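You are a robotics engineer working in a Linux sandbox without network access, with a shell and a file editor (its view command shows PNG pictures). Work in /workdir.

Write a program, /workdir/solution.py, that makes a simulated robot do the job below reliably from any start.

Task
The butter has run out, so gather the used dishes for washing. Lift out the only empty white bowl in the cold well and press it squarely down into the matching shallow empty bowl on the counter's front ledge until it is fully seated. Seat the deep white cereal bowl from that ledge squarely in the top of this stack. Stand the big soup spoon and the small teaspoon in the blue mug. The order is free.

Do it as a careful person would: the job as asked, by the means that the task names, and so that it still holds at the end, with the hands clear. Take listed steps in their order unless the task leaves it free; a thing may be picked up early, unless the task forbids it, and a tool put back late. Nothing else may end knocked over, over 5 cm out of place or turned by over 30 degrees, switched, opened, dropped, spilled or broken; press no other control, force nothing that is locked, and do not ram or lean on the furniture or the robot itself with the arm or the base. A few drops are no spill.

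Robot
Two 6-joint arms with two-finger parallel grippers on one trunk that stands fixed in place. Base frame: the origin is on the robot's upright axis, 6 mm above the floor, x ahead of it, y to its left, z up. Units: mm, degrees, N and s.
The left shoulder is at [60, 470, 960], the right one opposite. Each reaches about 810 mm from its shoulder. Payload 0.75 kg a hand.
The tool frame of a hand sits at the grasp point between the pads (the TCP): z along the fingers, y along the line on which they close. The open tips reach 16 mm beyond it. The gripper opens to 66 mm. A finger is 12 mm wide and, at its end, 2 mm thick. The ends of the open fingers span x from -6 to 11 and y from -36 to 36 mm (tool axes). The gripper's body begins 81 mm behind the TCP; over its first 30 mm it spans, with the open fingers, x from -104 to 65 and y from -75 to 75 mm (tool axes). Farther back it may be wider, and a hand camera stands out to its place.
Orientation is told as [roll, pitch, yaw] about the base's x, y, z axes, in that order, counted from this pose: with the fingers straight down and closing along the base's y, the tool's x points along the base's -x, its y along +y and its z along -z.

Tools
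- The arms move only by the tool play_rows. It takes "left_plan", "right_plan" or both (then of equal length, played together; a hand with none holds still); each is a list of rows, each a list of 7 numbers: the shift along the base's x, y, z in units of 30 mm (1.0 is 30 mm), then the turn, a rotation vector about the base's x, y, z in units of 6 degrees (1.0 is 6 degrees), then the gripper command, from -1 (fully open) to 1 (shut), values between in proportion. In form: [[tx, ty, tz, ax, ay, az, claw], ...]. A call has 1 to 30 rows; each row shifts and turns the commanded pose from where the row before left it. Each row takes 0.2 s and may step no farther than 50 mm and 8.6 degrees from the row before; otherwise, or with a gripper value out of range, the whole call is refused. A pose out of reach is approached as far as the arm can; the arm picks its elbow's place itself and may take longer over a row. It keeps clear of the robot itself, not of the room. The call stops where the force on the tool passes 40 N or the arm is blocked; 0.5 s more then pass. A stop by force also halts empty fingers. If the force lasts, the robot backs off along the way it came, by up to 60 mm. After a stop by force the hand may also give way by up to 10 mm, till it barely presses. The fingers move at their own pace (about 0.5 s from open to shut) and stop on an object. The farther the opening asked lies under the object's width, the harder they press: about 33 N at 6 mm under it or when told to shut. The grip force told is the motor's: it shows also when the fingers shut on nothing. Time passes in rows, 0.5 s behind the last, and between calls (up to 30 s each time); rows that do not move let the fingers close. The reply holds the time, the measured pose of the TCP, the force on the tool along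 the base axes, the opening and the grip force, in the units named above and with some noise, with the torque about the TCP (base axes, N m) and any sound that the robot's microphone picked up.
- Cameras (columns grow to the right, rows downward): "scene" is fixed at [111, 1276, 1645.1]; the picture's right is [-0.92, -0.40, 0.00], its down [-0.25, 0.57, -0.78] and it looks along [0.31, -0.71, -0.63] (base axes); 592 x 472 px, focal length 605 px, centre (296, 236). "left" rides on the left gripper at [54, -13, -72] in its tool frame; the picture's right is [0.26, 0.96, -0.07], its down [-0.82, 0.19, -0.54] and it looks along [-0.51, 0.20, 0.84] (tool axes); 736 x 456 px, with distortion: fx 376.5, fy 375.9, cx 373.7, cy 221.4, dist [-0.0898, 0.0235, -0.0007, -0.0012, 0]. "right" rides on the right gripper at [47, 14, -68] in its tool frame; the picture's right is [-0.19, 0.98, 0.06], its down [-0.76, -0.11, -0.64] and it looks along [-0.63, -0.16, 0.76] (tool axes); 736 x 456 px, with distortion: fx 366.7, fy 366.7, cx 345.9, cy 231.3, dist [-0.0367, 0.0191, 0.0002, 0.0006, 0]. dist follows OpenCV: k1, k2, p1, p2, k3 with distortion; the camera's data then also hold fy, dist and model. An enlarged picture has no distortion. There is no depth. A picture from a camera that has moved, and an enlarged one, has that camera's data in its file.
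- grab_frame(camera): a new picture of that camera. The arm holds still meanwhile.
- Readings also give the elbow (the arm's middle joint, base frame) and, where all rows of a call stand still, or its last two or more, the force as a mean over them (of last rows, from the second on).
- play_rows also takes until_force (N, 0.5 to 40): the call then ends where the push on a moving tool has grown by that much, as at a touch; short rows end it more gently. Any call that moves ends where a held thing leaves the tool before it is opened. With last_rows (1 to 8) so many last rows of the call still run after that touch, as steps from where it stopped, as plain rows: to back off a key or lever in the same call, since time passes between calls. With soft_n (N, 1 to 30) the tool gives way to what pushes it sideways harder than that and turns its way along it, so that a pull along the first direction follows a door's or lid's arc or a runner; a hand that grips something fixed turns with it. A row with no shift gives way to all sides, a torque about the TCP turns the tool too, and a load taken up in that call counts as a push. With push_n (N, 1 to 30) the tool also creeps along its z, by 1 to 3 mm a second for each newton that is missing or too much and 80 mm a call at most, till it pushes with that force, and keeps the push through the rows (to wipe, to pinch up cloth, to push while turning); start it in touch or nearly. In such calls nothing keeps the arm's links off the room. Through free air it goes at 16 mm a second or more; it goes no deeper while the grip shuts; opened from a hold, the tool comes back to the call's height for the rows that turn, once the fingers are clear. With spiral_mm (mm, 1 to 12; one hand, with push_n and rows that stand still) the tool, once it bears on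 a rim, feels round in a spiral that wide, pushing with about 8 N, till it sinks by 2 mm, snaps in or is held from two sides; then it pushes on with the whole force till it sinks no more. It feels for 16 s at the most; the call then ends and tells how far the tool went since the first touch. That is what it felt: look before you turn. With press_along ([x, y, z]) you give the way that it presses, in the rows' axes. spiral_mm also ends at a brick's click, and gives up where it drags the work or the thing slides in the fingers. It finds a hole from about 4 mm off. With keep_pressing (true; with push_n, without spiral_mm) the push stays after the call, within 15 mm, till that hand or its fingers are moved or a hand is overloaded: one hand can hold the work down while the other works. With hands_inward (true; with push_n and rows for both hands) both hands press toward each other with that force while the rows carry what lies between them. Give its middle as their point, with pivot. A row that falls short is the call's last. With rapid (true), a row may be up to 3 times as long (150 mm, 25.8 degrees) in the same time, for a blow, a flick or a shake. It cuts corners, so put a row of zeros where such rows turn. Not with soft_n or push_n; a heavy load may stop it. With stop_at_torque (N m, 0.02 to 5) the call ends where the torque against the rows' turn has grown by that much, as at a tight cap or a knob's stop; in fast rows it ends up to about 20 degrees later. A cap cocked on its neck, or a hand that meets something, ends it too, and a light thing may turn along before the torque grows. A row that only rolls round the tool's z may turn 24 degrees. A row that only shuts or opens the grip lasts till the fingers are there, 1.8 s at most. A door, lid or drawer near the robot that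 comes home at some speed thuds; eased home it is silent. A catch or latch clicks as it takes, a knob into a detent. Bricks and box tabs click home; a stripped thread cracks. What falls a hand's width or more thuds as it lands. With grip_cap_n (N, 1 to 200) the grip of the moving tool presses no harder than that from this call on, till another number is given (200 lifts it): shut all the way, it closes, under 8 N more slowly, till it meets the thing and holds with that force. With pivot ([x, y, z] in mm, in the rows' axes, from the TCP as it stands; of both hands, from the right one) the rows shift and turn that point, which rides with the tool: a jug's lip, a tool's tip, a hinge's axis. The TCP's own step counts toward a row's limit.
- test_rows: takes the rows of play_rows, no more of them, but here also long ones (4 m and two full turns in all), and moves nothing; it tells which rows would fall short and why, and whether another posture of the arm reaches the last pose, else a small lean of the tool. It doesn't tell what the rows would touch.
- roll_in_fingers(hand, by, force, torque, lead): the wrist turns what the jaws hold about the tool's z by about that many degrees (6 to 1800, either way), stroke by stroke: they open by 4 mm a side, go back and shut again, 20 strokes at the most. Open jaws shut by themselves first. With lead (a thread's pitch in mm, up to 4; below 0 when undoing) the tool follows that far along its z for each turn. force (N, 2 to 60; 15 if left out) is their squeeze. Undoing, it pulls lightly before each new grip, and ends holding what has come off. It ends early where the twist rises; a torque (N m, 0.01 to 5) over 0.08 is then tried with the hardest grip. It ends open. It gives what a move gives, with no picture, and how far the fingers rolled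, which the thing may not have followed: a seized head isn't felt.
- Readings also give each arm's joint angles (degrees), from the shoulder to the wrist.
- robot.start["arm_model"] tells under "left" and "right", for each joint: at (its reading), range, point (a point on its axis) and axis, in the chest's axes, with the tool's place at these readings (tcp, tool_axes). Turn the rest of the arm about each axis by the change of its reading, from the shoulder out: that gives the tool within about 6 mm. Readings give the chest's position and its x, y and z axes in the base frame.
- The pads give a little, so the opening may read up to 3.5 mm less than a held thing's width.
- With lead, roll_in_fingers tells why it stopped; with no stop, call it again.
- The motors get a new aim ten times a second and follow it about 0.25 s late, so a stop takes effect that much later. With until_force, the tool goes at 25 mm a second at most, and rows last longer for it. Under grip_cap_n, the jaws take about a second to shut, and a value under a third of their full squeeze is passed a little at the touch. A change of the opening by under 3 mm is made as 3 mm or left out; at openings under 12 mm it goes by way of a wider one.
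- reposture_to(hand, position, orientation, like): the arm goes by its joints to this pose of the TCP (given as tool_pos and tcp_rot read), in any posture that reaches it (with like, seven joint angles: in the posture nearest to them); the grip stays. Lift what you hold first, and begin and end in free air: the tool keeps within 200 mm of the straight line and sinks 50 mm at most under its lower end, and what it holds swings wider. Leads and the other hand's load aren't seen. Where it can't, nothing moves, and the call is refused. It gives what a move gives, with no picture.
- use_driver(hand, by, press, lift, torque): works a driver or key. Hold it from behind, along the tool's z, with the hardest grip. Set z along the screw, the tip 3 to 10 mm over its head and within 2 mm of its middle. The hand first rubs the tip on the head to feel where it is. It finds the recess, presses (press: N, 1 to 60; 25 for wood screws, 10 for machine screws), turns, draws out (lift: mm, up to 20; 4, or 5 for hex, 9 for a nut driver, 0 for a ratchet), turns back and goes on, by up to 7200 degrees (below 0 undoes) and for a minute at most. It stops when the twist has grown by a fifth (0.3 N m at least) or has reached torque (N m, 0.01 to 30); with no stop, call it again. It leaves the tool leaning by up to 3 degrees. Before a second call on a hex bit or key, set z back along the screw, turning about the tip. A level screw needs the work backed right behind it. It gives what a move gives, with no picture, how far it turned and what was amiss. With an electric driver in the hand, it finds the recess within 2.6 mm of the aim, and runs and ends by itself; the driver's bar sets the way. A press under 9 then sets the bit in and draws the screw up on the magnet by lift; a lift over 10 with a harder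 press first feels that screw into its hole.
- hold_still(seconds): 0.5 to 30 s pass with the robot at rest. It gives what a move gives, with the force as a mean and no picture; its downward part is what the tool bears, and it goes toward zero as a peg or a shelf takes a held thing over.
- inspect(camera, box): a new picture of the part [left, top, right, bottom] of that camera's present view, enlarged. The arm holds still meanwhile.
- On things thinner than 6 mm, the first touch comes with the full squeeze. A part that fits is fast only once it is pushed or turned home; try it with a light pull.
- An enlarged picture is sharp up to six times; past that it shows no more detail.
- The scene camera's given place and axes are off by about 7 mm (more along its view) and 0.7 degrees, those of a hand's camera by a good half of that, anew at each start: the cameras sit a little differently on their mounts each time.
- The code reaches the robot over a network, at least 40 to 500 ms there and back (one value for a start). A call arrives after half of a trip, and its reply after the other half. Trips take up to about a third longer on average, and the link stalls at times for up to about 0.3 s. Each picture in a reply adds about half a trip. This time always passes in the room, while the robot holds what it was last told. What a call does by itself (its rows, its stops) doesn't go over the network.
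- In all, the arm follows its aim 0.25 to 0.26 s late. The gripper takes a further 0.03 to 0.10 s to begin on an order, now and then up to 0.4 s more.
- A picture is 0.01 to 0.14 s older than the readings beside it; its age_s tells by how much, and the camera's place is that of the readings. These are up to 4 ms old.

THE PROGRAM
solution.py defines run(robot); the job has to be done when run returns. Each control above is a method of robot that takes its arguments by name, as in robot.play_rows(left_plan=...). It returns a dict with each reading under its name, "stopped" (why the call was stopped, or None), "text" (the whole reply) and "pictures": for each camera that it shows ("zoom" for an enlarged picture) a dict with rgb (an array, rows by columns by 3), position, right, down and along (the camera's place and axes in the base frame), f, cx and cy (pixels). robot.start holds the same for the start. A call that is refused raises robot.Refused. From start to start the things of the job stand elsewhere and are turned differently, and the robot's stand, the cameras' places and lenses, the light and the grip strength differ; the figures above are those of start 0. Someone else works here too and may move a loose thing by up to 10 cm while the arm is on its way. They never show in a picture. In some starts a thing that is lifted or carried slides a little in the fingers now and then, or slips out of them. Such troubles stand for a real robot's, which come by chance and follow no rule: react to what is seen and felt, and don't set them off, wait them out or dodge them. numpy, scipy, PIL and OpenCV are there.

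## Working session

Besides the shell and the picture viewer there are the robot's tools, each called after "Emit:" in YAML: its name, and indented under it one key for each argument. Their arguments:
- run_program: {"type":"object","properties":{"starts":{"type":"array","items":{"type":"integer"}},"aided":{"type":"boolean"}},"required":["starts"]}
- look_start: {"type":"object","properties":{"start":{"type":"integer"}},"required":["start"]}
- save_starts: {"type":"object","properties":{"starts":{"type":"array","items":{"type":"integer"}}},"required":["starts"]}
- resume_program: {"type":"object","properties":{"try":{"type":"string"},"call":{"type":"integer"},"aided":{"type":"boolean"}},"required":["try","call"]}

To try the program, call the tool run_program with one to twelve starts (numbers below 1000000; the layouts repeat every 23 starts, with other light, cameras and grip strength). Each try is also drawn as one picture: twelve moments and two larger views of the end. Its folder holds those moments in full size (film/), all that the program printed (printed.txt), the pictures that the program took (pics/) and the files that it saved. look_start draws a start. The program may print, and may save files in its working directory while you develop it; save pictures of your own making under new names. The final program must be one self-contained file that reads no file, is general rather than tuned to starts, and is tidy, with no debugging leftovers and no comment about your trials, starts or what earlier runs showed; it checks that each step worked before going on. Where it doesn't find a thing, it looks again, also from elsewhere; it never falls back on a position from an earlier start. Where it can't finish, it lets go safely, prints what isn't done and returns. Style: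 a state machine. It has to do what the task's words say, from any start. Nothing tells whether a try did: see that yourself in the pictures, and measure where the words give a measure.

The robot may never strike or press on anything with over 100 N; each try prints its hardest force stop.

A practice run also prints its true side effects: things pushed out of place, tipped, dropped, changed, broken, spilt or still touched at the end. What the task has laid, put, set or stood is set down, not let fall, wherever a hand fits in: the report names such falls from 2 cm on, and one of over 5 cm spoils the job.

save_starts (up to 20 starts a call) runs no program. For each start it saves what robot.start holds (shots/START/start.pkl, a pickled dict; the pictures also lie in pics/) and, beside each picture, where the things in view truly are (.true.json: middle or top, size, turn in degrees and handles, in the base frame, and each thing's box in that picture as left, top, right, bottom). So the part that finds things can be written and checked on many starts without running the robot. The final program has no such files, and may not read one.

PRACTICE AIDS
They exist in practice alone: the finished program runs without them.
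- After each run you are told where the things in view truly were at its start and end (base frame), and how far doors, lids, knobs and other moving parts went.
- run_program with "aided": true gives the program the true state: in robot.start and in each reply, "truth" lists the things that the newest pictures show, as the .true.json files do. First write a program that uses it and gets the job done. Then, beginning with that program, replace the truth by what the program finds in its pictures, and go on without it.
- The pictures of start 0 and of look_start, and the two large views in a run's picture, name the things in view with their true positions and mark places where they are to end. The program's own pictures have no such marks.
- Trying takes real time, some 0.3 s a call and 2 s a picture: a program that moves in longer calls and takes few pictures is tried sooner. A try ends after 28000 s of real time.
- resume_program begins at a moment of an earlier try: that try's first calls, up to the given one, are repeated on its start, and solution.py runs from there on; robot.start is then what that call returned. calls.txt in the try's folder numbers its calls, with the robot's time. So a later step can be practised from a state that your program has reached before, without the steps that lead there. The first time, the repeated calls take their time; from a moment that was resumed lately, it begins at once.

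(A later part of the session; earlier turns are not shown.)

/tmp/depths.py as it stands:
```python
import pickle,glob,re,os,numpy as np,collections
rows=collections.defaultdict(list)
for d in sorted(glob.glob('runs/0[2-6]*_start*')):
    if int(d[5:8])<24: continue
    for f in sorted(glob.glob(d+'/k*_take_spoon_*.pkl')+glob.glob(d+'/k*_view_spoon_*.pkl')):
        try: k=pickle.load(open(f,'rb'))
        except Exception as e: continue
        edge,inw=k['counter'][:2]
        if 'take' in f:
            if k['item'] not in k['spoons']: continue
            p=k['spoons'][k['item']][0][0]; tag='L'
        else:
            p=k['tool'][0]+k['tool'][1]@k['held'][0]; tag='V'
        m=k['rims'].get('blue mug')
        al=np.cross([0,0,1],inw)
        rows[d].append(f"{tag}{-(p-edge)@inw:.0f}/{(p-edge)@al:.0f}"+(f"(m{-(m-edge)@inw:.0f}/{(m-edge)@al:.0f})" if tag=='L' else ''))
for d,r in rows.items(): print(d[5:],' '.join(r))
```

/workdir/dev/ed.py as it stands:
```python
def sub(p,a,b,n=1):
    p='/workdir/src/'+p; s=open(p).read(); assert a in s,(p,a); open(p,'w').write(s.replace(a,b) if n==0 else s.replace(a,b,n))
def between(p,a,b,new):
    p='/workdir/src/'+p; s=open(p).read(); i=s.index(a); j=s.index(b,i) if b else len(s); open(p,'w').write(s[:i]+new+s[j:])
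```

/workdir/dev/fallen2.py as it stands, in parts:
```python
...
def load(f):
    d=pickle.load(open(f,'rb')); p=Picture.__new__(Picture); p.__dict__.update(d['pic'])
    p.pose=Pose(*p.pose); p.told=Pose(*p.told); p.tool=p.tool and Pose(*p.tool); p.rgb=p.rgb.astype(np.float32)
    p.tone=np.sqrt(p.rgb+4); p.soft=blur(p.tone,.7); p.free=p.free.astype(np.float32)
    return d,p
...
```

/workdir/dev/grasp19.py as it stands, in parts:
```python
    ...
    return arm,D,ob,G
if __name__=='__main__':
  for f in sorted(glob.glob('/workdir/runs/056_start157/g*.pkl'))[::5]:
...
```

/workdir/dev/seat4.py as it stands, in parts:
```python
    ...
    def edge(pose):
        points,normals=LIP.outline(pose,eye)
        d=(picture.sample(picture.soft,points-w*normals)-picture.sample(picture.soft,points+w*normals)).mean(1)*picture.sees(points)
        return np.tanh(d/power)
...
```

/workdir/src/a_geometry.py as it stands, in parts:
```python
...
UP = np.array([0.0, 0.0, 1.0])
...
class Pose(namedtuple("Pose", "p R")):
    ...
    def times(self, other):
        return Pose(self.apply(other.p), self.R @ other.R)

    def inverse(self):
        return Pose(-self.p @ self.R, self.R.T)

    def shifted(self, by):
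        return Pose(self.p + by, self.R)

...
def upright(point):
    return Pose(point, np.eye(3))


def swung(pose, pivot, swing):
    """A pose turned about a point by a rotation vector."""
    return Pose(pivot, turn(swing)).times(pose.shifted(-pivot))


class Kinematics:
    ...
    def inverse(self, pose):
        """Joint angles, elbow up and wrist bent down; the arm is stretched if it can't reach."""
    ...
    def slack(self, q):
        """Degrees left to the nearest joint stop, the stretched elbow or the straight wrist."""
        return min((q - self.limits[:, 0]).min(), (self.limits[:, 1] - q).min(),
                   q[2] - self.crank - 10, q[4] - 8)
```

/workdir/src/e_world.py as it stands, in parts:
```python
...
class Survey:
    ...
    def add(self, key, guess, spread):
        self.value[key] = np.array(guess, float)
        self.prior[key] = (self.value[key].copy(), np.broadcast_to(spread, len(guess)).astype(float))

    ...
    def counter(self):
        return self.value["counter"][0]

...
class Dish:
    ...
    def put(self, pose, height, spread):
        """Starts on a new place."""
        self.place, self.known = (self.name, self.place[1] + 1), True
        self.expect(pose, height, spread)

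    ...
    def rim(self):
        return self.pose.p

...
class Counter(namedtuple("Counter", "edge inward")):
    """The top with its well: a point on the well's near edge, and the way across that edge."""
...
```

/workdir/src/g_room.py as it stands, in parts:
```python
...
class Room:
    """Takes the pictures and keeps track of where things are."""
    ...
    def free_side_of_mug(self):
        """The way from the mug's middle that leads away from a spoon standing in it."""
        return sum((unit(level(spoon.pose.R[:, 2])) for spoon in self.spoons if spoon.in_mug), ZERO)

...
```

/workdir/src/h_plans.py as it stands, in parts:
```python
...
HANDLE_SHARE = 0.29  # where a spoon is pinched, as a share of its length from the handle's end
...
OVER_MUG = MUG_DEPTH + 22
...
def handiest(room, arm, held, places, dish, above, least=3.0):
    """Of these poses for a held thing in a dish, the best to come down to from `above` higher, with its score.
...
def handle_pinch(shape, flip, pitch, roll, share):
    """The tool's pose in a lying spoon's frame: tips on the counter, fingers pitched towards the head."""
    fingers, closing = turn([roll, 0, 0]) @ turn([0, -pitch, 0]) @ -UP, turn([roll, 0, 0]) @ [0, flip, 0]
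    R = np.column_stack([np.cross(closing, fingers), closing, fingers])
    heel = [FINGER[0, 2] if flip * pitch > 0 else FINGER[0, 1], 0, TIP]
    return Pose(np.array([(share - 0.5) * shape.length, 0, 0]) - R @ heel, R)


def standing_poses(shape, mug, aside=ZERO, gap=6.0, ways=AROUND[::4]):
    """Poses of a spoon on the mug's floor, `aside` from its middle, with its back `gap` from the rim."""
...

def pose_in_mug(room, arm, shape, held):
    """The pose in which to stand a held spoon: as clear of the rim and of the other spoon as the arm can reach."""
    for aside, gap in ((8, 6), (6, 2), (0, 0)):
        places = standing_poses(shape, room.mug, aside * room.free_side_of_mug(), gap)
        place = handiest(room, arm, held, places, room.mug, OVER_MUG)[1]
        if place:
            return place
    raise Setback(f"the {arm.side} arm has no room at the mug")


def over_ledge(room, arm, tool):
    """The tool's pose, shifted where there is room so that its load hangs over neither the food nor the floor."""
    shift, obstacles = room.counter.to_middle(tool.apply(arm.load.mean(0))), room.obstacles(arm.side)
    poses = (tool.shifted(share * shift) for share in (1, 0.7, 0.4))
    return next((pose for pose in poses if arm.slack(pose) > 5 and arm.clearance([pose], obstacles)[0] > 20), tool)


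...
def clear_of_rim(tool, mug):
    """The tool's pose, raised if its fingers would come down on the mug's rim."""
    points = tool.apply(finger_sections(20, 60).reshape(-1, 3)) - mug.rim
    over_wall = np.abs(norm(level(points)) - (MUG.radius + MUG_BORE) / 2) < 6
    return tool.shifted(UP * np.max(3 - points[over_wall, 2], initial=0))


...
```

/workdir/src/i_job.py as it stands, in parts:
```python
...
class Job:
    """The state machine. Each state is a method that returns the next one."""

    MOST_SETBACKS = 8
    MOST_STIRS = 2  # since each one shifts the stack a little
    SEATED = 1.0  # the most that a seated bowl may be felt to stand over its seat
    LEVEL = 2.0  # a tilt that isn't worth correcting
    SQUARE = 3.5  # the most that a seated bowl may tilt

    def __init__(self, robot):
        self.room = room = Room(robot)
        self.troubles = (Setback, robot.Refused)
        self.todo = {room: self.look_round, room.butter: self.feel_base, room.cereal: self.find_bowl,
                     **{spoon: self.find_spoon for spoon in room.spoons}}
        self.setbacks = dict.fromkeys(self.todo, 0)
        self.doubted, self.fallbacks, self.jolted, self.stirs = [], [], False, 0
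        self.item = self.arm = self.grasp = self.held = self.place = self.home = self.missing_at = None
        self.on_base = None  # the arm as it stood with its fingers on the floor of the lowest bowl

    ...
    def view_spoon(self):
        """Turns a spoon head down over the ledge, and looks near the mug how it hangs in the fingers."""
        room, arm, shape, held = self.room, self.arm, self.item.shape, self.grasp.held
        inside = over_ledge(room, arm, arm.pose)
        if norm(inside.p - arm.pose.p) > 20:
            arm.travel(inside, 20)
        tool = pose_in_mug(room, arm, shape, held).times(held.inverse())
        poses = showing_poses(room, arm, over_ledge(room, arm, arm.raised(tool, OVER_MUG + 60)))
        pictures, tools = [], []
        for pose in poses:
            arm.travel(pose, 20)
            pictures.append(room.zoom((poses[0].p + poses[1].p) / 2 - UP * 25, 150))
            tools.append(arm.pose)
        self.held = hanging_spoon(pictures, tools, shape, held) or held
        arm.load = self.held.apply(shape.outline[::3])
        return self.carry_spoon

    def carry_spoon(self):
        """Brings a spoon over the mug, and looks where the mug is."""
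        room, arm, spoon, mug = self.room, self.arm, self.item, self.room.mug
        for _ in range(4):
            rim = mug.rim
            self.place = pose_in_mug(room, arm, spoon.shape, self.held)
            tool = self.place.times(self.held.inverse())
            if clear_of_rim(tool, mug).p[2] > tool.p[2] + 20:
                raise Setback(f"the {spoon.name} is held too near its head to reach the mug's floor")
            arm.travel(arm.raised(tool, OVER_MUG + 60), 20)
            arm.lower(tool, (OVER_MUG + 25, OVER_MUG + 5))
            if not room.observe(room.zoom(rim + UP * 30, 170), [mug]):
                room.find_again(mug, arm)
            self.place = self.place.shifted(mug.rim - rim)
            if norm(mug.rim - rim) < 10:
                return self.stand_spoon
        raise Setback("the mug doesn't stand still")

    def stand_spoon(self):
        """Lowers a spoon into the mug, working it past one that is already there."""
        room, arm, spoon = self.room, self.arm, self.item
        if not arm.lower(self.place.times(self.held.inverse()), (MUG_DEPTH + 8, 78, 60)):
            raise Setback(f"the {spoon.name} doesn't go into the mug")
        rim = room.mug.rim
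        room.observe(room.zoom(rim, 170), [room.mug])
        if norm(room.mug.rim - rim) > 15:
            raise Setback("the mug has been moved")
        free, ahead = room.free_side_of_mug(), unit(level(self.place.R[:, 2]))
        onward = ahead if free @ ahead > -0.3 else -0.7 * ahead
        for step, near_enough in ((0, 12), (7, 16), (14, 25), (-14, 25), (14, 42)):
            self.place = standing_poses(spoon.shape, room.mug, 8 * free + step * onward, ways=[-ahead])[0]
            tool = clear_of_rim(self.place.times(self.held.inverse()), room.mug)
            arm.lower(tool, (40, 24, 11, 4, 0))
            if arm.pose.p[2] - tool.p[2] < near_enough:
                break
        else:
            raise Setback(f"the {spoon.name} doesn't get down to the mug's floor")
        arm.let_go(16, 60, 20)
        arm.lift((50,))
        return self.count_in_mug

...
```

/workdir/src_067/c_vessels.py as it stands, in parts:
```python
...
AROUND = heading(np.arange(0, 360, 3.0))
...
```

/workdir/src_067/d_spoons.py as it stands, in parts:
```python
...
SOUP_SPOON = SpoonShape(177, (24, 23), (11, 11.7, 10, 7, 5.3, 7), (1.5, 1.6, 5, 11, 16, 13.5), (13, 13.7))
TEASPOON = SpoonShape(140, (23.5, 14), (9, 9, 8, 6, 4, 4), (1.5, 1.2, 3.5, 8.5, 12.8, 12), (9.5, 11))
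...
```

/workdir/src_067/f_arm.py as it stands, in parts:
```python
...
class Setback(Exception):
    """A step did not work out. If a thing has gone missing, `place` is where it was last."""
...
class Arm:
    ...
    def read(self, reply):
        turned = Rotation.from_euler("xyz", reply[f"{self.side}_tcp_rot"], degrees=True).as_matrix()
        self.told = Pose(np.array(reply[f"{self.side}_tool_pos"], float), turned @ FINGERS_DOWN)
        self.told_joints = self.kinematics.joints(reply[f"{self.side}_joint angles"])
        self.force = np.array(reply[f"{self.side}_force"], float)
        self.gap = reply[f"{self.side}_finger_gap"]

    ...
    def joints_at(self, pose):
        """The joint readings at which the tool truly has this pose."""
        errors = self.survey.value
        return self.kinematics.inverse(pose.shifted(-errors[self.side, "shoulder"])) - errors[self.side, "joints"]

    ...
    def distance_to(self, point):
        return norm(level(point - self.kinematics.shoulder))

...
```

```bash
cd /workdir && grep -v "sight \|quality" runs/068_start84/log.txt | awk '/STATE find_spoon soup/{f=1} f' | sed -E 's/ +/ /g' | cut -c1-210 | head -110
```

```text
STATE find_spoon soup spoon call 71 t 129.6 cpu 21
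 play 73 r 15 at [ 371.9 -166.1 1095.4] err [-1.2 -1.9 2.5] [ 0.3 -0.4 -0.3] F [-17.4 -14.9 -12.9] bend 49 gap 65.5 
 spoons soup spoon err [-2.1 -2.9 2. ] yaw 0.1
 ERR shal1 [ 5.1 -0.9 2.1] cere1 [4.7 0.3 3.5] butt1 [ 5.7 -0.7 1.5] blue1 [ 4.1 -2.2 3.5] counter 911.0
 GRASP right 60 clear 48 [ 407.9 -146.7 927. ] fingers [ 0.5 0. -0.9] q [31.1 19.9 93. 33.9 61.7 93.3] turns [-0. 0.] relay None
STATE take_spoon soup spoon call 74 t 134.8 cpu 23
 play 75 r 15 at [ 409.4 -144.7 1033.6] err [ 1.5 1.9 -3.4] [-0.4 -0. 0.4] F [19.7 12.5 4.3] bend 67 gap 33.5 
 play 76 r 2 at [ 408.3 -147.2 1002.7] err [ 0.4 -0.6 0.7] [ 0. 0.1 -0.1] F [15.6 10.2 3.1] bend 73 gap 33.5 
 play 77 r 2 at [ 408.2 -147.8 976.3] err [ 0.3 -1.1 4.3] [ 0.3 -0.8 -0.3] F [3.3 1.4 7.1] bend 77 gap 33.5 
 handle True soup spoon err [-2.1 -3.2 2. ] yaw 0.1
 play 79 r 2 at [ 407.7 -146.3 951.8] err [-0.5 0.3 -0.3] [0.1 0.1 0.2] F [3.8 1. 6.2] bend 79 gap 33.5 
 play 80 r 1 at [ 408.3 -146.2 938.6] err [ 0.1 0.4 -0.4] [-0.1 0.2 -0. ] F [3.7 2.3 6.5] bend 80 gap 33.5 
 play 81 r 1 at [ 407.7 -146.4 933.4] err [-0.5 0.2 0.4] [-0. 0.2 0.1] F [4. 2.2 6.4] bend 81 gap 33.5 
 play 82 r 0 {'push_n': 3, 'press_along': [0, 0, -1]} at [ 407.9 -146.2 923.9] err F [3.5 0.9 6.8] bend 82 gap 33.5 
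 play 83 r 0 at [ 409. -146.6 924. ] err F [6.3 2.8 7.6] bend 82 gap 8.5 
 play 84 r 2 at [ 406.3 -149.1 934.4] err [-2.7 -2.5 -9.6] [-0.7 1.1 -0.1] F [ -1.1 -0.1 -10.6] bend 81 gap 8.5 
 play 85 r 3 at [ 410. -146.4 969. ] err [1. 0.2 0.1] [-0.3 0.3 -0.1] F [ -0.8 -1. -10.2] bend 77 gap 8.5 
STATE view_spoon soup spoon call 85 t 152.8 cpu 23
 STOPPED stopped in row 26 (right hand): the held thing left the tool; the commanded pose is now the measured one
 SOUND heard: thud
 play 86 r 14 at [ 426. -107.8 1213.3] err [-1.8 -0.4 -1.7] [ 3.6 11.4 -5. ] F [-10.4 -9. -12.9] bend 60 gap 0.0 SLIP
SETBACK Setback('the right hand has lost its hold')
STATE recover soup spoon call 86 t 159.0 cpu 23
STATE find_spoon soup spoon call 86 t 159.0 cpu 23
 play 87 r 10 at [ 372.7 -152.7 1125.1] err [-1.1 -1.9 10.7] [ 1.6 -0.6 0.1] F [-20. -18.9 -17.9] bend 33 gap 66.0 
 TRUE soup spoon [381.0, -50.0, 918.0] moved [-15. 55. 0.] yaw -36.0 tilt 178 z [906.0, 931.0]
 TRUE teaspoon [537.0, -34.0, 982.0] moved [2. 0. 0.] yaw -117.0 tilt 73 z [912.0, 1051.0]
 spoons
 play 89 r 7 at [ 294. -47.8 1110.3] err [ 1.1 -0.2 -0.1] [-0.2 -0. -0.5] F [-13.9 -27.4 -17.4] bend 18 gap 66.0 
 spoons soup spoon err [2.3 2.3 0.8] yaw -1.5
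 play 91 r 6 at [ 377.2 -86.3 1067.3] err [0.1 0.1 1.2] [ 0.4 -0.1 0.1] F [-14.4 -14.8 -8.6] bend 23 gap 66.0 
 spoons soup spoon err [1.6 0.6 0.4] yaw -2.2
 ERR shal1 [ 4.6 -0.9 0.5] cere1 [4.7 0.4 2.1] butt1 [ 5.5 -1. -0.1] blue1 [ 2.4 -2.4 1.8] counter 909.4
 GRASP right 60 clear 55 [350.2 -25.1 925.5] fingers [ 0.5 0. -0.9] q [ 65.6 43.1 53.4 -23.4 91.8 -77.1] turns [0. 0.] relay None
STATE take_spoon soup spoon call 92 t 175.3 cpu 33
 play 93 r 14 at [ 350.1 -24.1 1035.9] err [-0.2 1. 0.5] [ 0.1 -0.3 0.5] F [-1. -1.2 3.4] bend 20 gap 34.0 
 play 94 r 2 at [348.4 -23.6 994.8] err [-1.8 1.5 -5.6] [-0.3 0.3 0.1] F [ 9.7 24. 6.7] bend 28 gap 34.0 
 play 95 r 2 at [350.6 -25.6 970.1] err [ 0.4 -0.6 -0.4] [-0.1 0.2 -0.1] F [14.3 33.3 4.6] bend 35 gap 34.0 
 handle True soup spoon err [ 1.6 -0.5 0.4] yaw -2.2
 play 97 r 1 at [350.8 -26.7 950.7] err [ 1.3 -0.7 0.3] [-0.2 -0. -0.3] F [13.8 31.7 2.8] bend 39 gap 34.0 
 play 98 r 1 at [350.2 -27. 936.9] err [ 0.6 -1.1 -0.6] [ 0.2 -0.2 -0.2] F [14. 30.6 1.2] bend 42 gap 34.0 
 play 99 r 1 at [348.8 -25.4 936.7] err [-0.8 0.5 5.2] [ 0.5 -0.1 0. ] F [4.5 8.4 5. ] bend 42 gap 34.0 
 play 100 r 0 {'push_n': 3, 'press_along': [0, 0, -1]} at [349.2 -24.7 925. ] err F [ 7.6 20.3 18. ] bend 44 gap 34.5 
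 play 101 r 0 at [348. -24.9 924.7] err F [ 3.4 13.4 15.9] bend 45 gap 8.5 
 play 102 r 2 at [346.7 -26.2 934.3] err [ -1.3 -1.3 -10.4] [-0.6 0.7 -0.1] F [-3.7 -8.2 -8.3] bend 43 gap 8.5 
 play 103 r 3 at [348.6 -25.3 964. ] err [ 0.6 -0.4 -5.7] [-0.3 0.3 0.2] F [ -0.6 -2.8 -10.7] bend 38 gap 8.5 
STATE view_spoon soup spoon call 103 t 192.9 cpu 33
 play 105 r 22 at [ 431.2 -100.4 1213.9] err [4.2 1.2 0.9] [-0.2 0.8 -1. ] F [13.6 15. 11.8] bend 65 gap 8.2 
 TRUE soup spoon [431.0, -94.0, 1169.0] moved [ 50. -44. 251.] yaw -149.0 tilt 92 z [1080.0, 1258.0]
 HELD pic soup spoon err [ 2.5 -3.8 3.3] in tool [-2.8 -4.5 -2. ] tilt 85.0 92
 play 107 r 3 at [ 450.3 -55.5 1216.1] err [-1.8 -2.9 3.1] [ 0. -0.1 0.1] F [-13.4 -16.5 -15.9] bend 52 gap 8.2 
 TRUE soup spoon [451.0, -49.0, 1171.0] moved [20. 45. 2.] yaw -127.0 tilt 91 z [1082.0, 1260.0]
 HELD pic soup spoon err [ 2.3 -3.7 3.6] in tool [-2.9 -4.3 -2.2] tilt 85.9 91
 slid 0.48 side 0.89 along -3 pitch 8 ERR 6 3
STATE carry_spoon soup spoon call 108 t 203.0 cpu 34
SETBACK Setback('the right arm has no room at the mug')
STATE recover soup spoon call 108 t 203.0 cpu 34
STATE view_spoon soup spoon call 108 t 203.0 cpu 34
 play 109 r 3 at [ 424. -98.2 1209.5] err [ 1.7 3.5 -3.5] [-0.2 0.2 0.1] F [12. 17.4 11.6] bend 67 gap 8.2 
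 TRUE soup spoon [424.0, -92.0, 1165.0] moved [-27. -43. -6.] yaw -130.0 tilt 91 z [1076.0, 1253.0]
 HELD pic soup spoon err [ 6.8 -0.7 5.7] in tool [-7.5 -4.5 1.2] tilt 93.5 91
 play 111 r 3 at [ 445.1 -56.1 1215.6] err [-2.3 -3.4 2.5] [ 0. -0.3 -0.1] F [-11.9 -15.7 -14.5] bend 54 gap 8.2 
 TRUE soup spoon [446.0, -50.0, 1170.0] moved [22. 42. 5.] yaw -118.0 tilt 91 z [1082.0, 1259.0]
 HELD pic soup spoon err [ 6.1 -0.5 6.8] in tool [-8.3 -3.9 0.4] tilt 94.0 91
 slid 0.48 side 0.89 along -3 pitch 8 ERR 6 3
STATE carry_spoon soup spoon call 112 t 207.1 cpu 34
SETBACK Setback('the right arm has no room at the mug')
STATE recover soup spoon call 112 t 207.1 cpu 34
STATE view_spoon soup spoon call 112 t 207.1 cpu 34
 play 113 r 3 at [ 423.7 -98.4 1209.8] err [ 1.3 3.4 -3.2] [-0.1 0.4 0.1] F [12.1 16.6 10.8] bend 67 gap 8.0 
 TRUE soup spoon [423.0, -92.0, 1168.0] moved [-23. -42. -2.] yaw 167.0 tilt 90 z [1080.0, 1257.0]
 HELD pic soup spoon err [ 7.2 -0.8 2.9] in tool [-5.4 -4.8 2.9] tilt 93.4 90
 play 115 r 3 at [ 446.4 -56.3 1215.9] err [-1. -3.5 2.9] [ 0.2 -0. -0.1] F [-11.3 -17.7 -14.8] bend 53 gap 8.0 
 TRUE soup spoon [446.0, -50.0, 1174.0] moved [23. 42. 6.] yaw 108.0 tilt 90 z [1085.0, 1263.0]
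 HELD pic soup spoon err [ 7.3 -0.5 3.1] in tool [-5.7 -4.6 3. ] tilt 93.9 90
 slid 0.49 side 0.89 along -6 pitch 8 ERR 6 4
STATE carry_spoon soup spoon call 116 t 211.3 cpu 35
SETBACK Setback('the right arm has no room at the mug')
STATE recover soup spoon call 116 t 211.3 cpu 35
STATE put_back soup spoon call 116 t 211.3 cpu 35
 play 118 r 23 at [349.3 -22.3 968.9] err [-0.9 2.8 -1.5] [0.1 1.1 0.1] F [15.9 33.7 4.9] bend 33 gap 8.0 
 play 119 r 1 at [350.5 -24.7 951.2] err [0.3 0.4 0.8] [-0.2 0. -0.2] F [15.2 32.5 1.3] bend 38 gap 8.0 
 play 120 r 1 at [350.4 -25.6 937.9] err [ 0.1 -0.5 0.4] [-0.1 -0.1 -0. ] F [13.8 30.9 1. ] bend 41 gap 8.0 
 play 121 r 1 at [349.9 -25.1 931.3] err [-0.3 0. -0.1] [ 0.1 -0.1 0. ] F [ 8.8 18. 0. ] bend 42 gap 8.0 
 play 122 r 0 {'push_n': 3, 'press_along': [0, 0, -1]} at [350. -25.1 924.9] err F [ 9.6 23. 10.5] bend 44 gap 8.0 
 play 123 r 0 at [351.3 -23. 925. ] err F [11.4 28.5 8.4] bend 44 gap 23.5 
 play 124 r 7 at [334.9 -15.8 956.7] err [-0.8 -3.5 -3.6] [-0.6 1. -0.1] F [-12. -29.3 -6.1] bend 37 gap 24.0 
STATE recover soup spoon call 124 t 228.3 cpu 35
 play 125 r 5 at [ 334.4 -16.1 1007. ] err [-0.6 -0.3 0.3] [ 0.1 0. -0. ] F [-12.3 -31.4 -10.4] bend 26 gap 24.0 
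 play 126 r 5 at [ 334.9 -16.3 1056.7] err [ 0.6 -0.2 -0.3] [-0.3 -0.4 -0.3] F [-11.7 -29.8 -12.4] bend 14 gap 24.0 
STATE find_spoon soup spoon call 126 t 231.9 cpu 35
 play 127 r 18 at [ 340.4 -85.8 1105.8] err [ 2. 2.4 -3.8] [-0.1 0.1 0.1] F [19.5 23.1 13.4] bend 25 gap 66.0 
 TRUE soup spoon [380.0, -49.0, 918.0] moved [ -66. 1. -256.] yaw -38.0 tilt 178 z [906.0, 931.0]
 spoons soup spoon err [ 0.3 -1.1 -0.1] yaw -6.4
 play 129 r 3 at [ 364.6 -101.9 1101.8] err [-1.4 -3.2 4.2] [ 0.2 -0.1 -0. ] F [-10. -10.3 -5.3] bend 21 gap 66.0 
 spoons soup spoon err [-2.4 -0.8 0. ] yaw -5.7
 ERR shal1 [ 4.8 -0.7 0.1] cere1 [4.8 0.6 1.6] butt1 [ 5.7 -0.6 -0.5] blue1 [ 2.7 -2.1 1.3] counter 909.0
 GRASP right 60 clear 54 [348. -19.5 925. ] fingers [ 0.5 0. -0.9] q [ 65.7 47. 46.4 -22.6 97.2 -73.4] turns [0. 0.] relay None
STATE take_spoon soup spoon call 130 t 242.2 cpu 41
 play 131 r 14 at [ 347.6 -18.8 1032.4] err [-0.4 0.8 -2.6] [-0.3 0.1 0.3] F [-13. -28.4 -10.7] bend 19 gap 34.0 
 play 132 r 2 at [ 346.8 -18.6 1004.2] err [-1.2 0.9 4.2] [ 0.7 -0.1 0.2] F [-12.4 -26.5 -7.9] bend 16 gap 34.0 
 play 133 r 2 at [348.7 -18.8 963.1] err [ 0.7 0.7 -6.9] [-0.7 0.4 -0.3] F [16.4 36.9 4.5] bend 25 gap 34.0 
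 handle True soup spoon err [-2.4 -1.9 0. ] yaw -5.7
 play 135 r 1 at [347.8 -21.1 949. ] err [ 0.6 -0.9 -1. ] [ 0.1 -0. -0.3] F [15.6 33. 3. ] bend 32 gap 34.0 
 play 136 r 1 at [347.7 -20. 940.2] err [0.5 0.2 3.1] [ 0.6 -0. -0. ] F [11.2 24.3 3.9] bend 34 gap 34.0 
 play 137 r 1 at [346.9 -20.1 932.7] err [-0.3 0.2 1.7] [ 0.2 -0.2 0.5] F [-2.6 -6.4 1.4] bend 35 gap 34.0 
 play 138 r 0 {'push_n': 3, 'press_along': [0, 0, -1]} at [347.2 -19.9 924.5] err F [1.4 5.4 9.5] bend 37 gap 33.8 
 play 139 r 0 at [346.5 -19.4 924.6] err F [ 2.1 7.8 10. ] bend 37 gap 8.5 
 play 140 r 2 at [344.8 -20.8 937.9] err [-1.7 -1.3 -6.7] [-0.6 0.8 0.2] F [ -8.5 -19.3 -6.4] bend 34 gap 8.5 
 play 141 r 3 at [347.9 -19.8 971.3] err [ 1.4 -0.4 1.8] [ 0.2 -0.4 -0.2] F [ -9.7 -21.9 -8.7] bend 28 gap 10.0 
```

```bash
cd /workdir && for d in runs/068*; do echo -n "$(basename $d): "; grep " slid" $d/log.txt | tr '\n' ';'; echo; done; sed -i 's/<24/<68/' /tmp/depths.py; python /tmp/depths.py | sed -E 's/\/-?[0-9]+//g'; for d in runs/035* runs/032*; do  grep " slid" $d/log.txt | awk '{printf "%s ", $2}'; done
```

```text
068_start165:   slid 0.56 side 0.85 along 3 pitch 0 ERR 1 0;  slid 0.64 side 0.91 along 3 pitch 4 ERR 0 -1;
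068_start77:   slid 0.65 side 0.88 along 0 pitch 0 ERR 2 0;  slid 0.66 side 0.90 along -9 pitch 0 ERR 3 -1;
068_start84:   slid 0.71 side 0.99 along -3 pitch 0 ERR 3 -0;  slid 0.48 side 0.89 along -3 pitch 8 ERR 6 3;  slid 0.48 side 0.89 along -3 pitch 8 ERR 6 3;  slid 0.49 side 0.89 along -6 pitch 8 ERR 6 4;  slid 0.43 side 0.89 along 3 pitch 24 ERR 0 36;  slid 0.42 side 0.88 along 0 pitch 26 ERR 3 38;  slid 0.45 side 0.88 along 3 pitch 26 ERR 1 38;
068_start85:   slid 0.64 side 0.87 along -3 pitch 2 ERR 3 1;  slid 0.70 side 0.87 along 0 pitch -2 ERR 2 -2;
068_start88:   slid 0.69 side 0.82 along -3 pitch 0 ERR -1 -1;  slid 0.61 side 0.85 along -6 pitch 0 ERR 7 0;
068_start90:   slid 0.70 side 0.99 along 3 pitch 0 ERR -0 1;  slid 0.61 side 0.83 along 0 pitch 0 ERR 3 -2;
068_start94:   slid 0.54 side 0.97 along 6 pitch 0 ERR -5 -2;  slid 0.66 side 0.97 along 9 pitch -2 ERR -10 -2;
068_start95:   slid 0.68 side 0.86 along 0 pitch 2 ERR 4 1;  slid 0.71 side 0.99 along -0 pitch -2 ERR 2 -1;
068_start165 L37(m74) V192 V146 L232(m74) V135 V93
068_start77 L225(m67) V133 V92 L73(m67) L85(m67) L130(m67) V136 V93
068_start84 L59(m22) V121 V97 L153(m22) L168(m22) V111 V90 V113 V91 V114 V90 L173(m22) V113 V90 V115 V91 V115 V93
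068_start85 L97(m51) V142 V93 L230(m52) V143 V94
068_start88 L133(m75) V131 V91 L257(m76) L251(m77) V127 V87
068_start90 L35(m104) V125 V95 L179(m104) L215(m105) V116 V92
068_start94 L211(m62) L204(m62) V83 V98 L228(m62) V83 V93
068_start95 L190(m63) V81 V98 L199(m63) L188(m63) V85 V102
0.70 0.69 0.71 0.66 0.72 0.72 0.71 0.65 0.56 0.69 0.70 0.60 0.64 0.69 0.67 0.68 0.68 0.64 0.70 0.72 0.68 0.65 0.69 0.65 0.64 0.70 0.68 0.60 0.68 0.63 0.65 0.60 0.60 0.60 0.66 0.67 0.68 0.72 0.57 0.57 0.60 0.68 0.69 0.68 
```

```bash
cd /workdir && sed -n 95,172p src/a_geometry.py; ls dev; ls runs/068_start84/*.pkl | xargs -n1 basename | tr '\n' ' '; grep -v "sight \|quality" runs/068_start84/log.txt | awk '/call 141/{f=1} f' | sed -E 's/ +/ /g' | grep -v "HELD\|STATE re" | cut -c1-170 | tail -28
```

```text
    def shifted(self, by):
        return Pose(self.p + by, self.R)

    @property
    def tilt(self):
        return angle_between(self.R[:, 2], UP)

    def towards(self, other, share):
        return Pose(self.p + share * (other.p - self.p),
                    turn(share * turn_vector(other.R @ self.R.T)) @ self.R)


def upright(point):
    return Pose(point, np.eye(3))


def swung(pose, pivot, swing):
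    """A pose turned about a point by a rotation vector."""
    return Pose(pivot, turn(swing)).times(pose.shifted(-pivot))


class Kinematics:
    """One arm. Joints are counted so that both arms turn the same way."""

    FLANGE = np.array([[0.0, 0, 1], [0, 1, 0], [-1, 0, 0]])
    MOVING = [0, 1, 3, 4, 5, 6]

    def __init__(self, start, side):
        model = start["arm_model"][side]
        shoulder, elbow, wrist = np.array(model["point"])[[1, 3, 5]]
        self.shoulder = shoulder + start["chest position"]
        self.upper, self.fore = norm(elbow - shoulder), norm(wrist - elbow)
        self.hand = norm(model["tcp"] - wrist)
        mirror = np.sign(model["axis"][0][2])
        self.signs = np.array([mirror, 1, 1, mirror, 1, mirror])
        self.limits = np.array(model["range"])[self.MOVING]
        ahead = np.cross(model["axis"][1], UP)
        lean = np.degrees(np.arctan2((elbow - shoulder) @ ahead, (elbow - shoulder) @ UP))
        self.crank = lean - model["at"][1]

    def joints(self, reading):
        return np.array(reading)[self.MOVING] * self.signs

    def chain(self, q):
        """Tool pose, elbow and wrist at the joint angles q."""
        waist = turn([0, 0, q[0]])
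        elbow = self.shoulder + (waist @ turn([0, q[1] + self.crank, 0]))[:, 2] * self.upper
        R = waist @ turn([0, q[1] + q[2] - 90, 0])
        wrist = elbow + R[:, 0] * self.fore
        R = R @ turn([q[3], 0, 0]) @ turn([0, q[4], 0]) @ turn([q[5], 0, 0]) @ self.FLANGE
        return Pose(wrist + R[:, 2] * self.hand, R), elbow, wrist

    def forward(self, q):
        return self.chain(q)[0]

    def inverse(self, pose):
        """Joint angles, elbow up and wrist bent down; the arm is stretched if it can't reach."""
        wrist = pose.p - pose.R[:, 2] * self.hand - self.shoulder
        span = norm(wrist)

        def corner(near, far):
            cosine = (near ** 2 + span ** 2 - far ** 2) / (2 * near * span)
            return np.degrees(np.arccos(np.clip(cosine, -1, 1)))

        waist, rise = bearing(wrist), 90 - angle_between(wrist, UP)
        shoulder = 90 - rise - corner(self.upper, self.fore) - self.crank
        dip = corner(self.fore, self.upper) - rise
        M = (turn([0, 0, waist]) @ turn([0, dip, 0])).T @ pose.R @ self.FLANGE.T
        hand = np.degrees([np.arctan2(M[1, 0], -M[2, 0]), np.arccos(np.clip(M[0, 0], -1, 1)),
                           np.arctan2(M[0, 1], M[0, 2])])
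        return np.array([waist, shoulder, 90 + dip - shoulder, *hand])

    def slack(self, q):
        """Degrees left to the nearest joint stop, the stretched elbow or the straight wrist."""
        return min((q - self.limits[:, 0]).min(), (self.limits[:, 1] - q).min(),
                   q[2] - self.crank - 10, q[4] - 8)


_sol.py
arrive.py
brief.sh
cal_all.pkl
cams.py
carry21.py
carry22.py
cereal.py
core0.py
drop.sh
ed.py
exp1.py
exp2.py
exp_base.py
exp_off.py
exp_rock.py
exp_seat.py
fake.py
fallen2.py
fallen3.py
fit0.py
fit1.py
fit2.py
gaps.py
grasp19.py
grasp20.py
heldfit.py
hop_geo.py
last_experiment.py
lg.sh
lib.py
lifts.sh
lint.py
mont.py
rows.pkl
s128.py
seat.py
seat.sh
seat2.py
seat3.py
seat4.py
show.py
slid.py
slid2.py
slid3.py
slidpairs.pkl
slips.py
spoon_cands
stops.py
summ.py
summ2.py
t1.py
t10.py
t11.py
t12.py
t13.py
t14.py
t15.py
t16.py
t17.py
t18.py
t19.py
t2.py
t20.py
t21.py
t22.py
t23.py
t3.py
t30.py
t31.py
t32.py
t33.py
t34.py
t35.py
t36.py
t37.py
t4.py
t40.py
t41.py
t42.py
t43.py
t44.pkl
t44.py
t5.py
t6.py
t7.py
t8.py
t9.py
util.py
views.pkl
views2.pkl
welldepth.py
x1.py
x2.py
x_head.py
z_dev_009.py
z_dev_drops.py.txt
z_dev_drops2.py.txt
z_grasp1.py
k001_look_round_s.pkl k002_look_round_s.pkl k003_look_round_s.pkl k004_look_round_s.pkl k005_look_round_s.pkl k006_look_round_s.pkl k009_look_round_l.pkl k011_look_round_l.pkl k013_look_round_l.pkl k015_look_round_l.pkl k017_look_round_l.pkl k019_look_round_l.pkl k021_find_spoon_s.pkl k022_find_spoon_s.pkl k023_find_spoon_s.pkl k025_find_spoon_r.pkl k027_find_spoon_r.pkl k029_find_spoon_r.pkl k031_find_spoon_r.pkl k033_find_spoon_r.pkl k035_find_spoon_r.pkl k037_find_spoon_r.pkl k041_take_spoon_r.pkl k051_view_spoon_s.pkl k053_view_spoon_s.pkl k057_carry_spoon_s.pkl k061_stand_spoon_s.pkl k071_check_spoon_s.pkl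 k072_find_spoon_s.pkl k074_find_spoon_r.pkl k078_take_spoon_r.pkl k088_find_spoon_r.pkl k090_find_spoon_r.pkl k092_find_spoon_r.pkl k096_take_spoon_r.pkl k106_view_spoon_s.pkl k108_view_spoon_s.pkl k110_view_spoon_s.pkl k112_view_spoon_s.pkl k114_view_spoon_s.pkl k116_view_spoon_s.pkl k128_find_spoon_r.pkl k130_find_spoon_r.pkl k134_take_spoon_r.pkl k145_view_spoon_s.pkl k147_view_spoon_s.pkl k149_view_spoon_s.pkl k151_view_spoon_s.pkl k153_view_spoon_s.pkl k155_view_spoon_s.pkl  play 148 r 3 at [ 413.4 -98.1 1209.6] err [ 1.1 4. -3. ] [-0.2 0.4 0.6] F [13.4 14.5 11.6] bend 69 gap 9.0 
 TRUE soup spoon [427.0, -80.0, 1167.0] moved [-38. -42. -6.] yaw 45.0 tilt 75 z [1078.0, 1256.0]
 play 150 r 3 at [ 436.2 -56.3 1215.5] err [-0.5 -3.5 2.9] [ 0.1 -0.1 -0.2] F [-11.8 -16.8 -14.7] bend 56 gap 9.0 
 TRUE soup spoon [451.0, -38.0, 1173.0] moved [24. 42. 6.] yaw 43.0 tilt 74 z [1084.0, 1262.0]
 slid 0.42 side 0.88 along 0 pitch 26 ERR 3 38
STATE carry_spoon soup spoon call 151 t 275.9 cpu 42
SETBACK Setback('the right arm has no room at the mug')
STATE view_spoon soup spoon call 151 t 275.9 cpu 42
 play 152 r 3 at [ 413.6 -98.7 1209.5] err [ 1.7 3.4 -3.1] [-0.1 -0.1 -0.1] F [10.6 16.1 11.1] bend 69 gap 9.0 
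 TRUE soup spoon [428.0, -81.0, 1167.0] moved [-23. -43. -6.] yaw 43.0 tilt 74 z [1078.0, 1256.0]
 play 154 r 3 at [ 434.4 -56.7 1215.6] err [-2. -3.9 3.1] [ 0.2 0. -0.1] F [-11.3 -15.7 -14.4] bend 56 gap 9.0 
 TRUE soup spoon [449.0, -38.0, 1173.0] moved [21. 43. 6.] yaw 44.0 tilt 74 z [1084.0, 1262.0]
 slid 0.45 side 0.88 along 3 pitch 26 ERR 1 38
STATE carry_spoon soup spoon call 155 t 280.1 cpu 42
SETBACK Setback('the right arm has no room at the mug')
STATE put_back soup spoon call 155 t 280.1 cpu 42
 play 156 r 18 at [347. -17.6 974.3] err [-0.9 1.9 4.3] [ 0.5 0.6 -0.1] F [14.1 30.4 6.5] bend 23 gap 9.0 
 play 157 r 2 at [348. -18.9 945.2] err [ 0.1 0.6 -4.8] [-0.3 0.5 0.2] F [16.7 35.5 3.9] bend 30 gap 9.0 
 play 158 r 1 at [348.3 -20. 937. ] err [ 0.4 -0.5 -0. ] [-0. 0.1 -0. ] F [15.6 34.1 3.2] bend 33 gap 9.0 
 play 159 r 1 at [347.6 -19.7 930.3] err [-0.3 -0.2 -0.7] [-0.1 -0.1 0. ] F [15.6 32.8 3.8] bend 35 gap 9.0 
 play 160 r 0 {'push_n': 3, 'press_along': [0, 0, -1]} at [347.6 -19.7 924.6] err F [10.7 26. 10.3] bend 38 gap 9.0 
 play 161 r 0 at [348.4 -18.3 925. ] err F [ 5.5 11.1 4.4] bend 38 gap 24.2 
 play 162 r 7 at [334.4 -9.7 951.5] err [ 0.4 -3.6 -8.7] [-0.9 1. -0.3] F [-12.7 -31.2 -6.4] bend 28 gap 25.0 
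 play 163 r 5 at [ 333.6 -8.9 1001.9] err [-0.8 0.9 0.4] [ 0. -0.3 0.1] F [-13.5 -32.5 -10.1] bend 18 gap 25.0 
 play 164 r 5 at [ 335.1 -8.2 1038. ] err [ 1.5 0.6 -14. ] [-1.7 1. 0. ] F [-3. -7.8 -2.6] bend 20 gap 25.0 stopped in row 5 (right hand): FORCE at 40 N 
 play 165 r 13 at [ 340.7 -3.7 1062. ] err [0. 0.4 2.4] [ 0.1 0. -0.2] F [ 2.8 10. 8.8] bend 31 gap 25.0 
STATE finish soup spoon call 165 t 303.3 cpu 42
 play 166 r 22 at [ 301.6 -471.1 1159. ] err [ 1.5 -1. -1.1] [-0.1 0.4 -0.2] F [ 2.7 1.2 -9.5] bend 78 gap 25.0 
```

```bash
cd /workdir && cat > dev/t50.py <<'E'
import sys,pickle,glob,numpy as np
src=''.join(open(f).read() for f in sorted(glob.glob('/workdir/src/[a-i]_*.py')))
exec(src)
np.set_printoptions(precision=1,suppress=True,linewidth=200)
class R: pass
def room_from(f,start=15):
    k=pickle.load(open(f,'rb')); r=R(); r.start=pickle.load(open(f'/workdir/shots/{start}/start.pkl','rb')); r.Refused=RuntimeError
    room=Room(r); room.counter=Counter(*k['counter']); room.survey.value['counter'][0]=room.counter.edge[2]; room.handle=k['handle']
    for d in room.dishes:
        if d.name in k['rims']: d.put(upright(k['rims'][d.name]),k['rims'][d.name][2]-room.survey.counter,1)
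    return room,k
if __name__=='__main__':
    room,k=room_from('runs/068_start84/k110_view_spoon_s.pkl')
    for side,arm in room.arms.items():
        print(side,round(arm.distance_to(room.mug.rim)))
        for flip in (1,-1):
          for pitch in (1,10,20,28,36,44,54):
            held=handle_pinch(SOUP_SPOON,flip,pitch,0,HANDLE_SHARE).inverse()
            row=[]
            for beyond,gap in ((0,6),(0,0),(10,0),(18,0)):
                best=max(((arm.slack(*[t.shifted(UP*h) for h in (0,55,110)]),arm.slack(t),tuple(arm.joints_at(t.shifted(UP*110)).round())) for way in AROUND[::4] for t in [standing_poses(SOUP_SPOON,room.mug,-beyond*way,gap,[way])[0].times(held.inverse())]))
                ok=handiest(room,arm,held,[standing_poses(SOUP_SPOON,room.mug,-beyond*way,gap,[way])[0] for way in AROUND[::4]],room.mug,OVER_MUG)
                row.append(f'{best[0]:.0f}/{best[1]:.0f} {"ok" if ok[1] else "--"}')
            print('  ',flip,pitch,row,np.array(best[2]))
E
python dev/t50.py
```

```text
left 708
   1 1 ['15/22 ok', '8/8 ok', '-4/12 --', '-10/19 --'] [-52.  54.  11.  18.  52. 162.]
   1 10 ['9/11 ok', '-10/19 --', '-10/17 --', '-10/5 --'] [ -46.   52.   11.  -13.   62. -166.]
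   1 20 ['-10/21 --', '-10/6 --', '-10/-10 --', '-10/-10 --'] [-39.  55.  11. -51. 116. -98.]
   1 28 ['-10/-4 --', '-10/-10 --', '-10/-10 --', '-10/-10 --'] [-41.  54.  11. -42. 117. -97.]
   1 36 ['-10/-10 --', '-10/-10 --', '-10/-10 --', '-10/-10 --'] [-43.  53.  11. -34. 124. -84.]
   1 44 ['-10/-10 --', '-10/-10 --', '-10/-10 --', '-10/-10 --'] [ -45.   51.   11.  -23.  111. -115.]
   1 54 ['-10/-10 --', '-10/-10 --', '-10/-10 --', '-10/-10 --'] [ -48.   50.   11.   -2.  107. -169.]
   -1 1 ['13/22 ok', '9/9 ok', '-3/6 --', '-10/20 --'] [-52.  54.  11.  18.  53. -18.]
   -1 10 ['5/12 ok', '-10/19 --', '-10/17 --', '-10/4 --'] [-49.  52.  11.   1.  61.  -1.]
   -1 20 ['-10/22 --', '-10/6 --', '-10/-10 --', '-10/-10 --'] [-39.  54.  11. -49. 109.  73.]
   -1 28 ['-10/-10 --', '-10/-10 --', '-10/-10 --', '-10/-10 --'] [-41.  53.  11. -41. 111.  74.]
   -1 36 ['-10/-10 --', '-10/-10 --', '-10/-10 --', '-10/-10 --'] [-43.  52.  11. -33. 113.  75.]
   -1 44 ['-10/-10 --', '-10/-10 --', '-10/-10 --', '-10/-10 --'] [-45.  51.  11. -24. 115.  76.]
   -1 54 ['-10/-10 --', '-10/-10 --', '-10/-10 --', '-10/-10 --'] [-48.  50.  11.  -3. 130. 166.]
right 622
   1 1 ['35/35 ok', '35/35 ok', '30/30 ok', '31/31 ok'] [ 32.  29.  56.  50.  49. 122.]
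   1 10 ['32/36 ok', '31/31 ok', '29/31 ok', '24/24 ok'] [ 36.  29.  50.  26.  50. 149.]
   1 20 ['30/32 ok', '25/25 ok', '16/30 ok', '3/8 ok'] [ 40.  39.  27.   6.  69. 172.]
   1 28 ['22/30 ok', '8/27 ok', '-10/25 --', '-10/18 --'] [  44.   46.   11.  -12.   86. -163.]
   1 36 ['-1/4 --', '-10/20 --', '-10/-10 --', '-10/-10 --'] [  47.   47.   11.  -26.  103. -132.]
   1 44 ['-10/-1 --', '-10/3 --', '-10/-10 --', '-10/-10 --'] [ 44.  49.  11. -20. 135. -53.]
   1 54 ['-10/-10 --', '-10/-10 --', '-10/-10 --', '-10/-10 --'] [ 42.  47.  11.  -8. 132. -35.]
   -1 1 ['35/35 ok', '34/35 ok', '30/30 ok', '31/31 ok'] [ 32.  30.  54.  49.  50. -57.]
   -1 10 ['31/31 ok', '31/31 ok', '26/32 ok', '25/25 ok'] [ 36.  30.  47.  25.  52. -30.]
   -1 20 ['28/33 ok', '25/26 ok', '16/27 ok', '-2/35 --'] [42. 42. 19. -5. 72.  6.]
   -1 28 ['24/24 ok', '8/31 ok', '-10/31 --', '-10/22 --'] [40. 46. 11.  5. 85. -7.]
   -1 36 ['-10/37 --', '-10/27 --', '-10/-10 --', '-10/-10 --'] [ 47.  49.  11. -34. 118.  78.]
   -1 44 ['-10/18 --', '-10/-10 --', '-10/-10 --', '-10/-10 --'] [ 44.  48.  11. -25. 128. 102.]
   -1 54 ['-10/-10 --', '-10/-10 --', '-10/-10 --', '-10/-10 --'] [ 41.  47.  11.   9. 113. -39.]
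```

```bash
cd /workdir && python - <<'E'
import sys; sys.path.insert(0,'dev')
from ed import sub,between
between('h_plans.py','def pose_in_mug','def over_ledge','''def pose_in_mug(room, arm, shape, held):
    """The pose in which to stand a held spoon, and its gap to the rim.

    It is near the rim and away from the other spoon, or else as much more upright as the arm's reach calls for.
    """
    for aside, gap in ((8, 6), (6, 2), (0, 0), (8, 14), (8, 22), (6, 30), (4, 40), (0, 50)):
        places = standing_poses(shape, room.mug, aside * room.free_side_of_mug(), gap)
        place = handiest(room, arm, held, places, room.mug, OVER_MUG)[1]
        if place:
            return place, gap
    raise Setback(f"the {arm.side} arm has no room at the mug")


''')
sub('i_job.py','tool = pose_in_mug(room, arm, shape, held).times(held.inverse())','tool = pose_in_mug(room, arm, shape, held)[0].times(held.inverse())')
sub('i_job.py','self.place = pose_in_mug(room, arm, spoon.shape, self.held)','self.place, self.rim_gap = pose_in_mug(room, arm, spoon.shape, self.held)')
sub('i_job.py','standing_poses(spoon.shape, room.mug, 8 * free + step * onward, ways=[-ahead])[0]','standing_poses(spoon.shape, room.mug, 8 * free + step * onward, self.rim_gap, [-ahead])[0]')
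sub('i_job.py','self.place = self.home = self.missing_at = None','self.place = self.rim_gap = self.home = self.missing_at = None')
sub('i_job.py','MOST_SETBACKS = 8','MOST_SETBACKS = 12')
E
cat > dev/t51.py <<'E'
exec(open('/workdir/dev/t50.py').read().split("if __name__")[0])
seen=set()
for f in sorted(glob.glob('runs/0[3-6]*/k*_carry_spoon_s.pkl'),reverse=True):
    st=int(f.split('start')[1].split('/')[0])%23
    if st in seen: continue
    seen.add(st); room,k=room_from(f,st)
    arm=min(room.arms.values(),key=lambda a:a.distance_to(k['tool'][0]-k['tool'][1][:,2]*200))
    out=[]
    for sh in (TEASPOON,SOUP_SPOON):
        row=[]
        for pitch in (1,15,28,40,52,64,76,88):
            base=handle_pinch(sh,1,28,0,HANDLE_SHARE).inverse()
            held=swung(base,UP*10,base.R[:,1]*(pitch-28))
            try:
                p,g=pose_in_mug(room,arm,sh,held); t=p.times(held.inverse()); row.append(f'{g}'+(f'^{clear_of_rim(t,room.mug).p[2]-t.p[2]:.0f}' if clear_of_rim(t,room.mug).p[2]>t.p[2] else ''))
            except Setback: row.append('X')
        out.append(' '.join(row))
    print(st,arm.side,round(arm.distance_to(room.mug.rim)),' | '.join(out))
E
python dev/t51.py
```

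```text
3 left 520 6^9 6 6 6 6^0 6^3 22 6^6 | 6 6 6 6 6 14 30 6
2 right 439 6^9 6 6 6 6^0 6^3 6^5 6^6 | 6 6 6 6 6 6 6 6
21 left 389 6^9 6 6 6 6^0 6^3 6^5 6^6 | 6 6 6 6 6 6 6 6
19 left 462 6^9 6 6 6 6^0 6^3 6^5 6^6 | 6 6 6 6 6 6 2 6
16 left 534 6^9 6 6 6 6^0 14 30 6^6 | 6 6 6 6 6 14 30 2
15 right 624 6^9 6 6 14 30 40 X X | 6 6 6 14 30 40 X X
8 left 578 6^9 6 6 6 14 22 40 50^6 | 6 6 6 6 14 30 40 50
4 left 623 6^9 6 6 14 30 40 X X | 6 6 6 14 30 40 X X
7 right 351 6^9 6 6 6 6^0 6^3 6^5 6^6 | 6 6 6 6 6 6 6 6
6 right 383 6^9 6 6 6 6^0 6^3 6^5 6^6 | 6 6 6 6 6 6 6 6
5 right 691 6^9 6 14 30 40 X X X | 6 6 22 30 40 X X X
1 right 366 6^9 6 6 6 6^0 6^3 6^5 6^6 | 6 6 6 6 6 6 6 6
22 right 557 6^9 6 6 6 6^0 22 30 2^8 | 6 6 6 6 6 22 40 50
9 left 487 6^9 6 6 6 6^0 6^3 2^6 6^6 | 6 6 6 6 6 6 22 6
0 left 451 6^9 6 6 6 6^0 6^3 6^5 6^6 | 6 6 6 6 6 6 6 6
20 left 399 6^9 6 6 6 6^0 6^3 6^5 6^6 | 6 6 6 6 6 6 6 6
18 right 388 6^9 6 6 6 6^0 6^3 6^5 6^6 | 6 6 6 6 6 6 6 6
```

```bash
cd /workdir && for f in runs/0*/log.txt; do awk -v n=$(basename $(dirname $f)) '/^STATE/{s=$2" "$3; k=0} /play/{k++} /held thing left/{l=1; row=$5} /SLIP/{ if(l) {sub(/.* at /,""); sub(/ err.*/,""); print n, s, "move",k,"row",row,$0}; l=0}' $f; done | sed -E 's/ +/ /g' | cut -c1-100 | column -c 200
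```

```text
bash: column: command not found
```

```bash
cd /workdir && for f in runs/0*/log.txt; do awk -v n=$(basename $(dirname $f)) '/^STATE/{s=$2" "$3; k=0} /play/{k++} /held thing left/{l=1; row=$5} /SLIP/{ if(l) {print s, "move",k,"row",row}; l=0}' $f; done | sort | tr '\n' ';'
```

```text
carry_bowl butter move 1 row 14;carry_bowl butter move 1 row 8;carry_bowl butter move 2 row 6;carry_bowl butter move 3 row 13;carry_bowl butter move 3 row 16;carry_bowl cereal move 1 row 5;carry_bowl cereal move 2 row 5;carry_spoon soup move 1 row 4;carry_spoon teaspoon move 1 row 10;nest_bowl cereal move 1 row 5;shift_spoon teaspoon move 1 row 22;take_bowl butter move 10 row 3;take_bowl butter move 10 row 4;take_bowl butter move 11 row 5;take_bowl butter move 11 row 6;take_bowl butter move 11 row 6;take_bowl butter move 11 row 7;take_bowl butter move 12 row 1;take_bowl butter move 12 row 1;take_bowl butter move 12 row 11;take_bowl butter move 12 row 3;take_bowl butter move 13 row 7;take_bowl butter move 14 row 7;take_bowl butter move 15 row 6;take_bowl butter move 9 row 3;take_bowl cereal move 10 row 3;take_bowl cereal move 11 row 21;take_bowl cereal move 11 row 6;take_spoon soup move 10 row 3;take_spoon soup move 10 row 3;take_spoon soup move 10 row 3;take_spoon soup move 10 row 4;take_spoon teaspoon move 10 row 3;take_spoon teaspoon move 10 row 3;take_spoon teaspoon move 10 row 3;take_spoon teaspoon move 11 row 10;take_spoon teaspoon move 11 row 2;view_spoon soup move 1 row 26;view_spoon soup move 1 row 8;view_spoon teaspoon move 1 row 8;
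```

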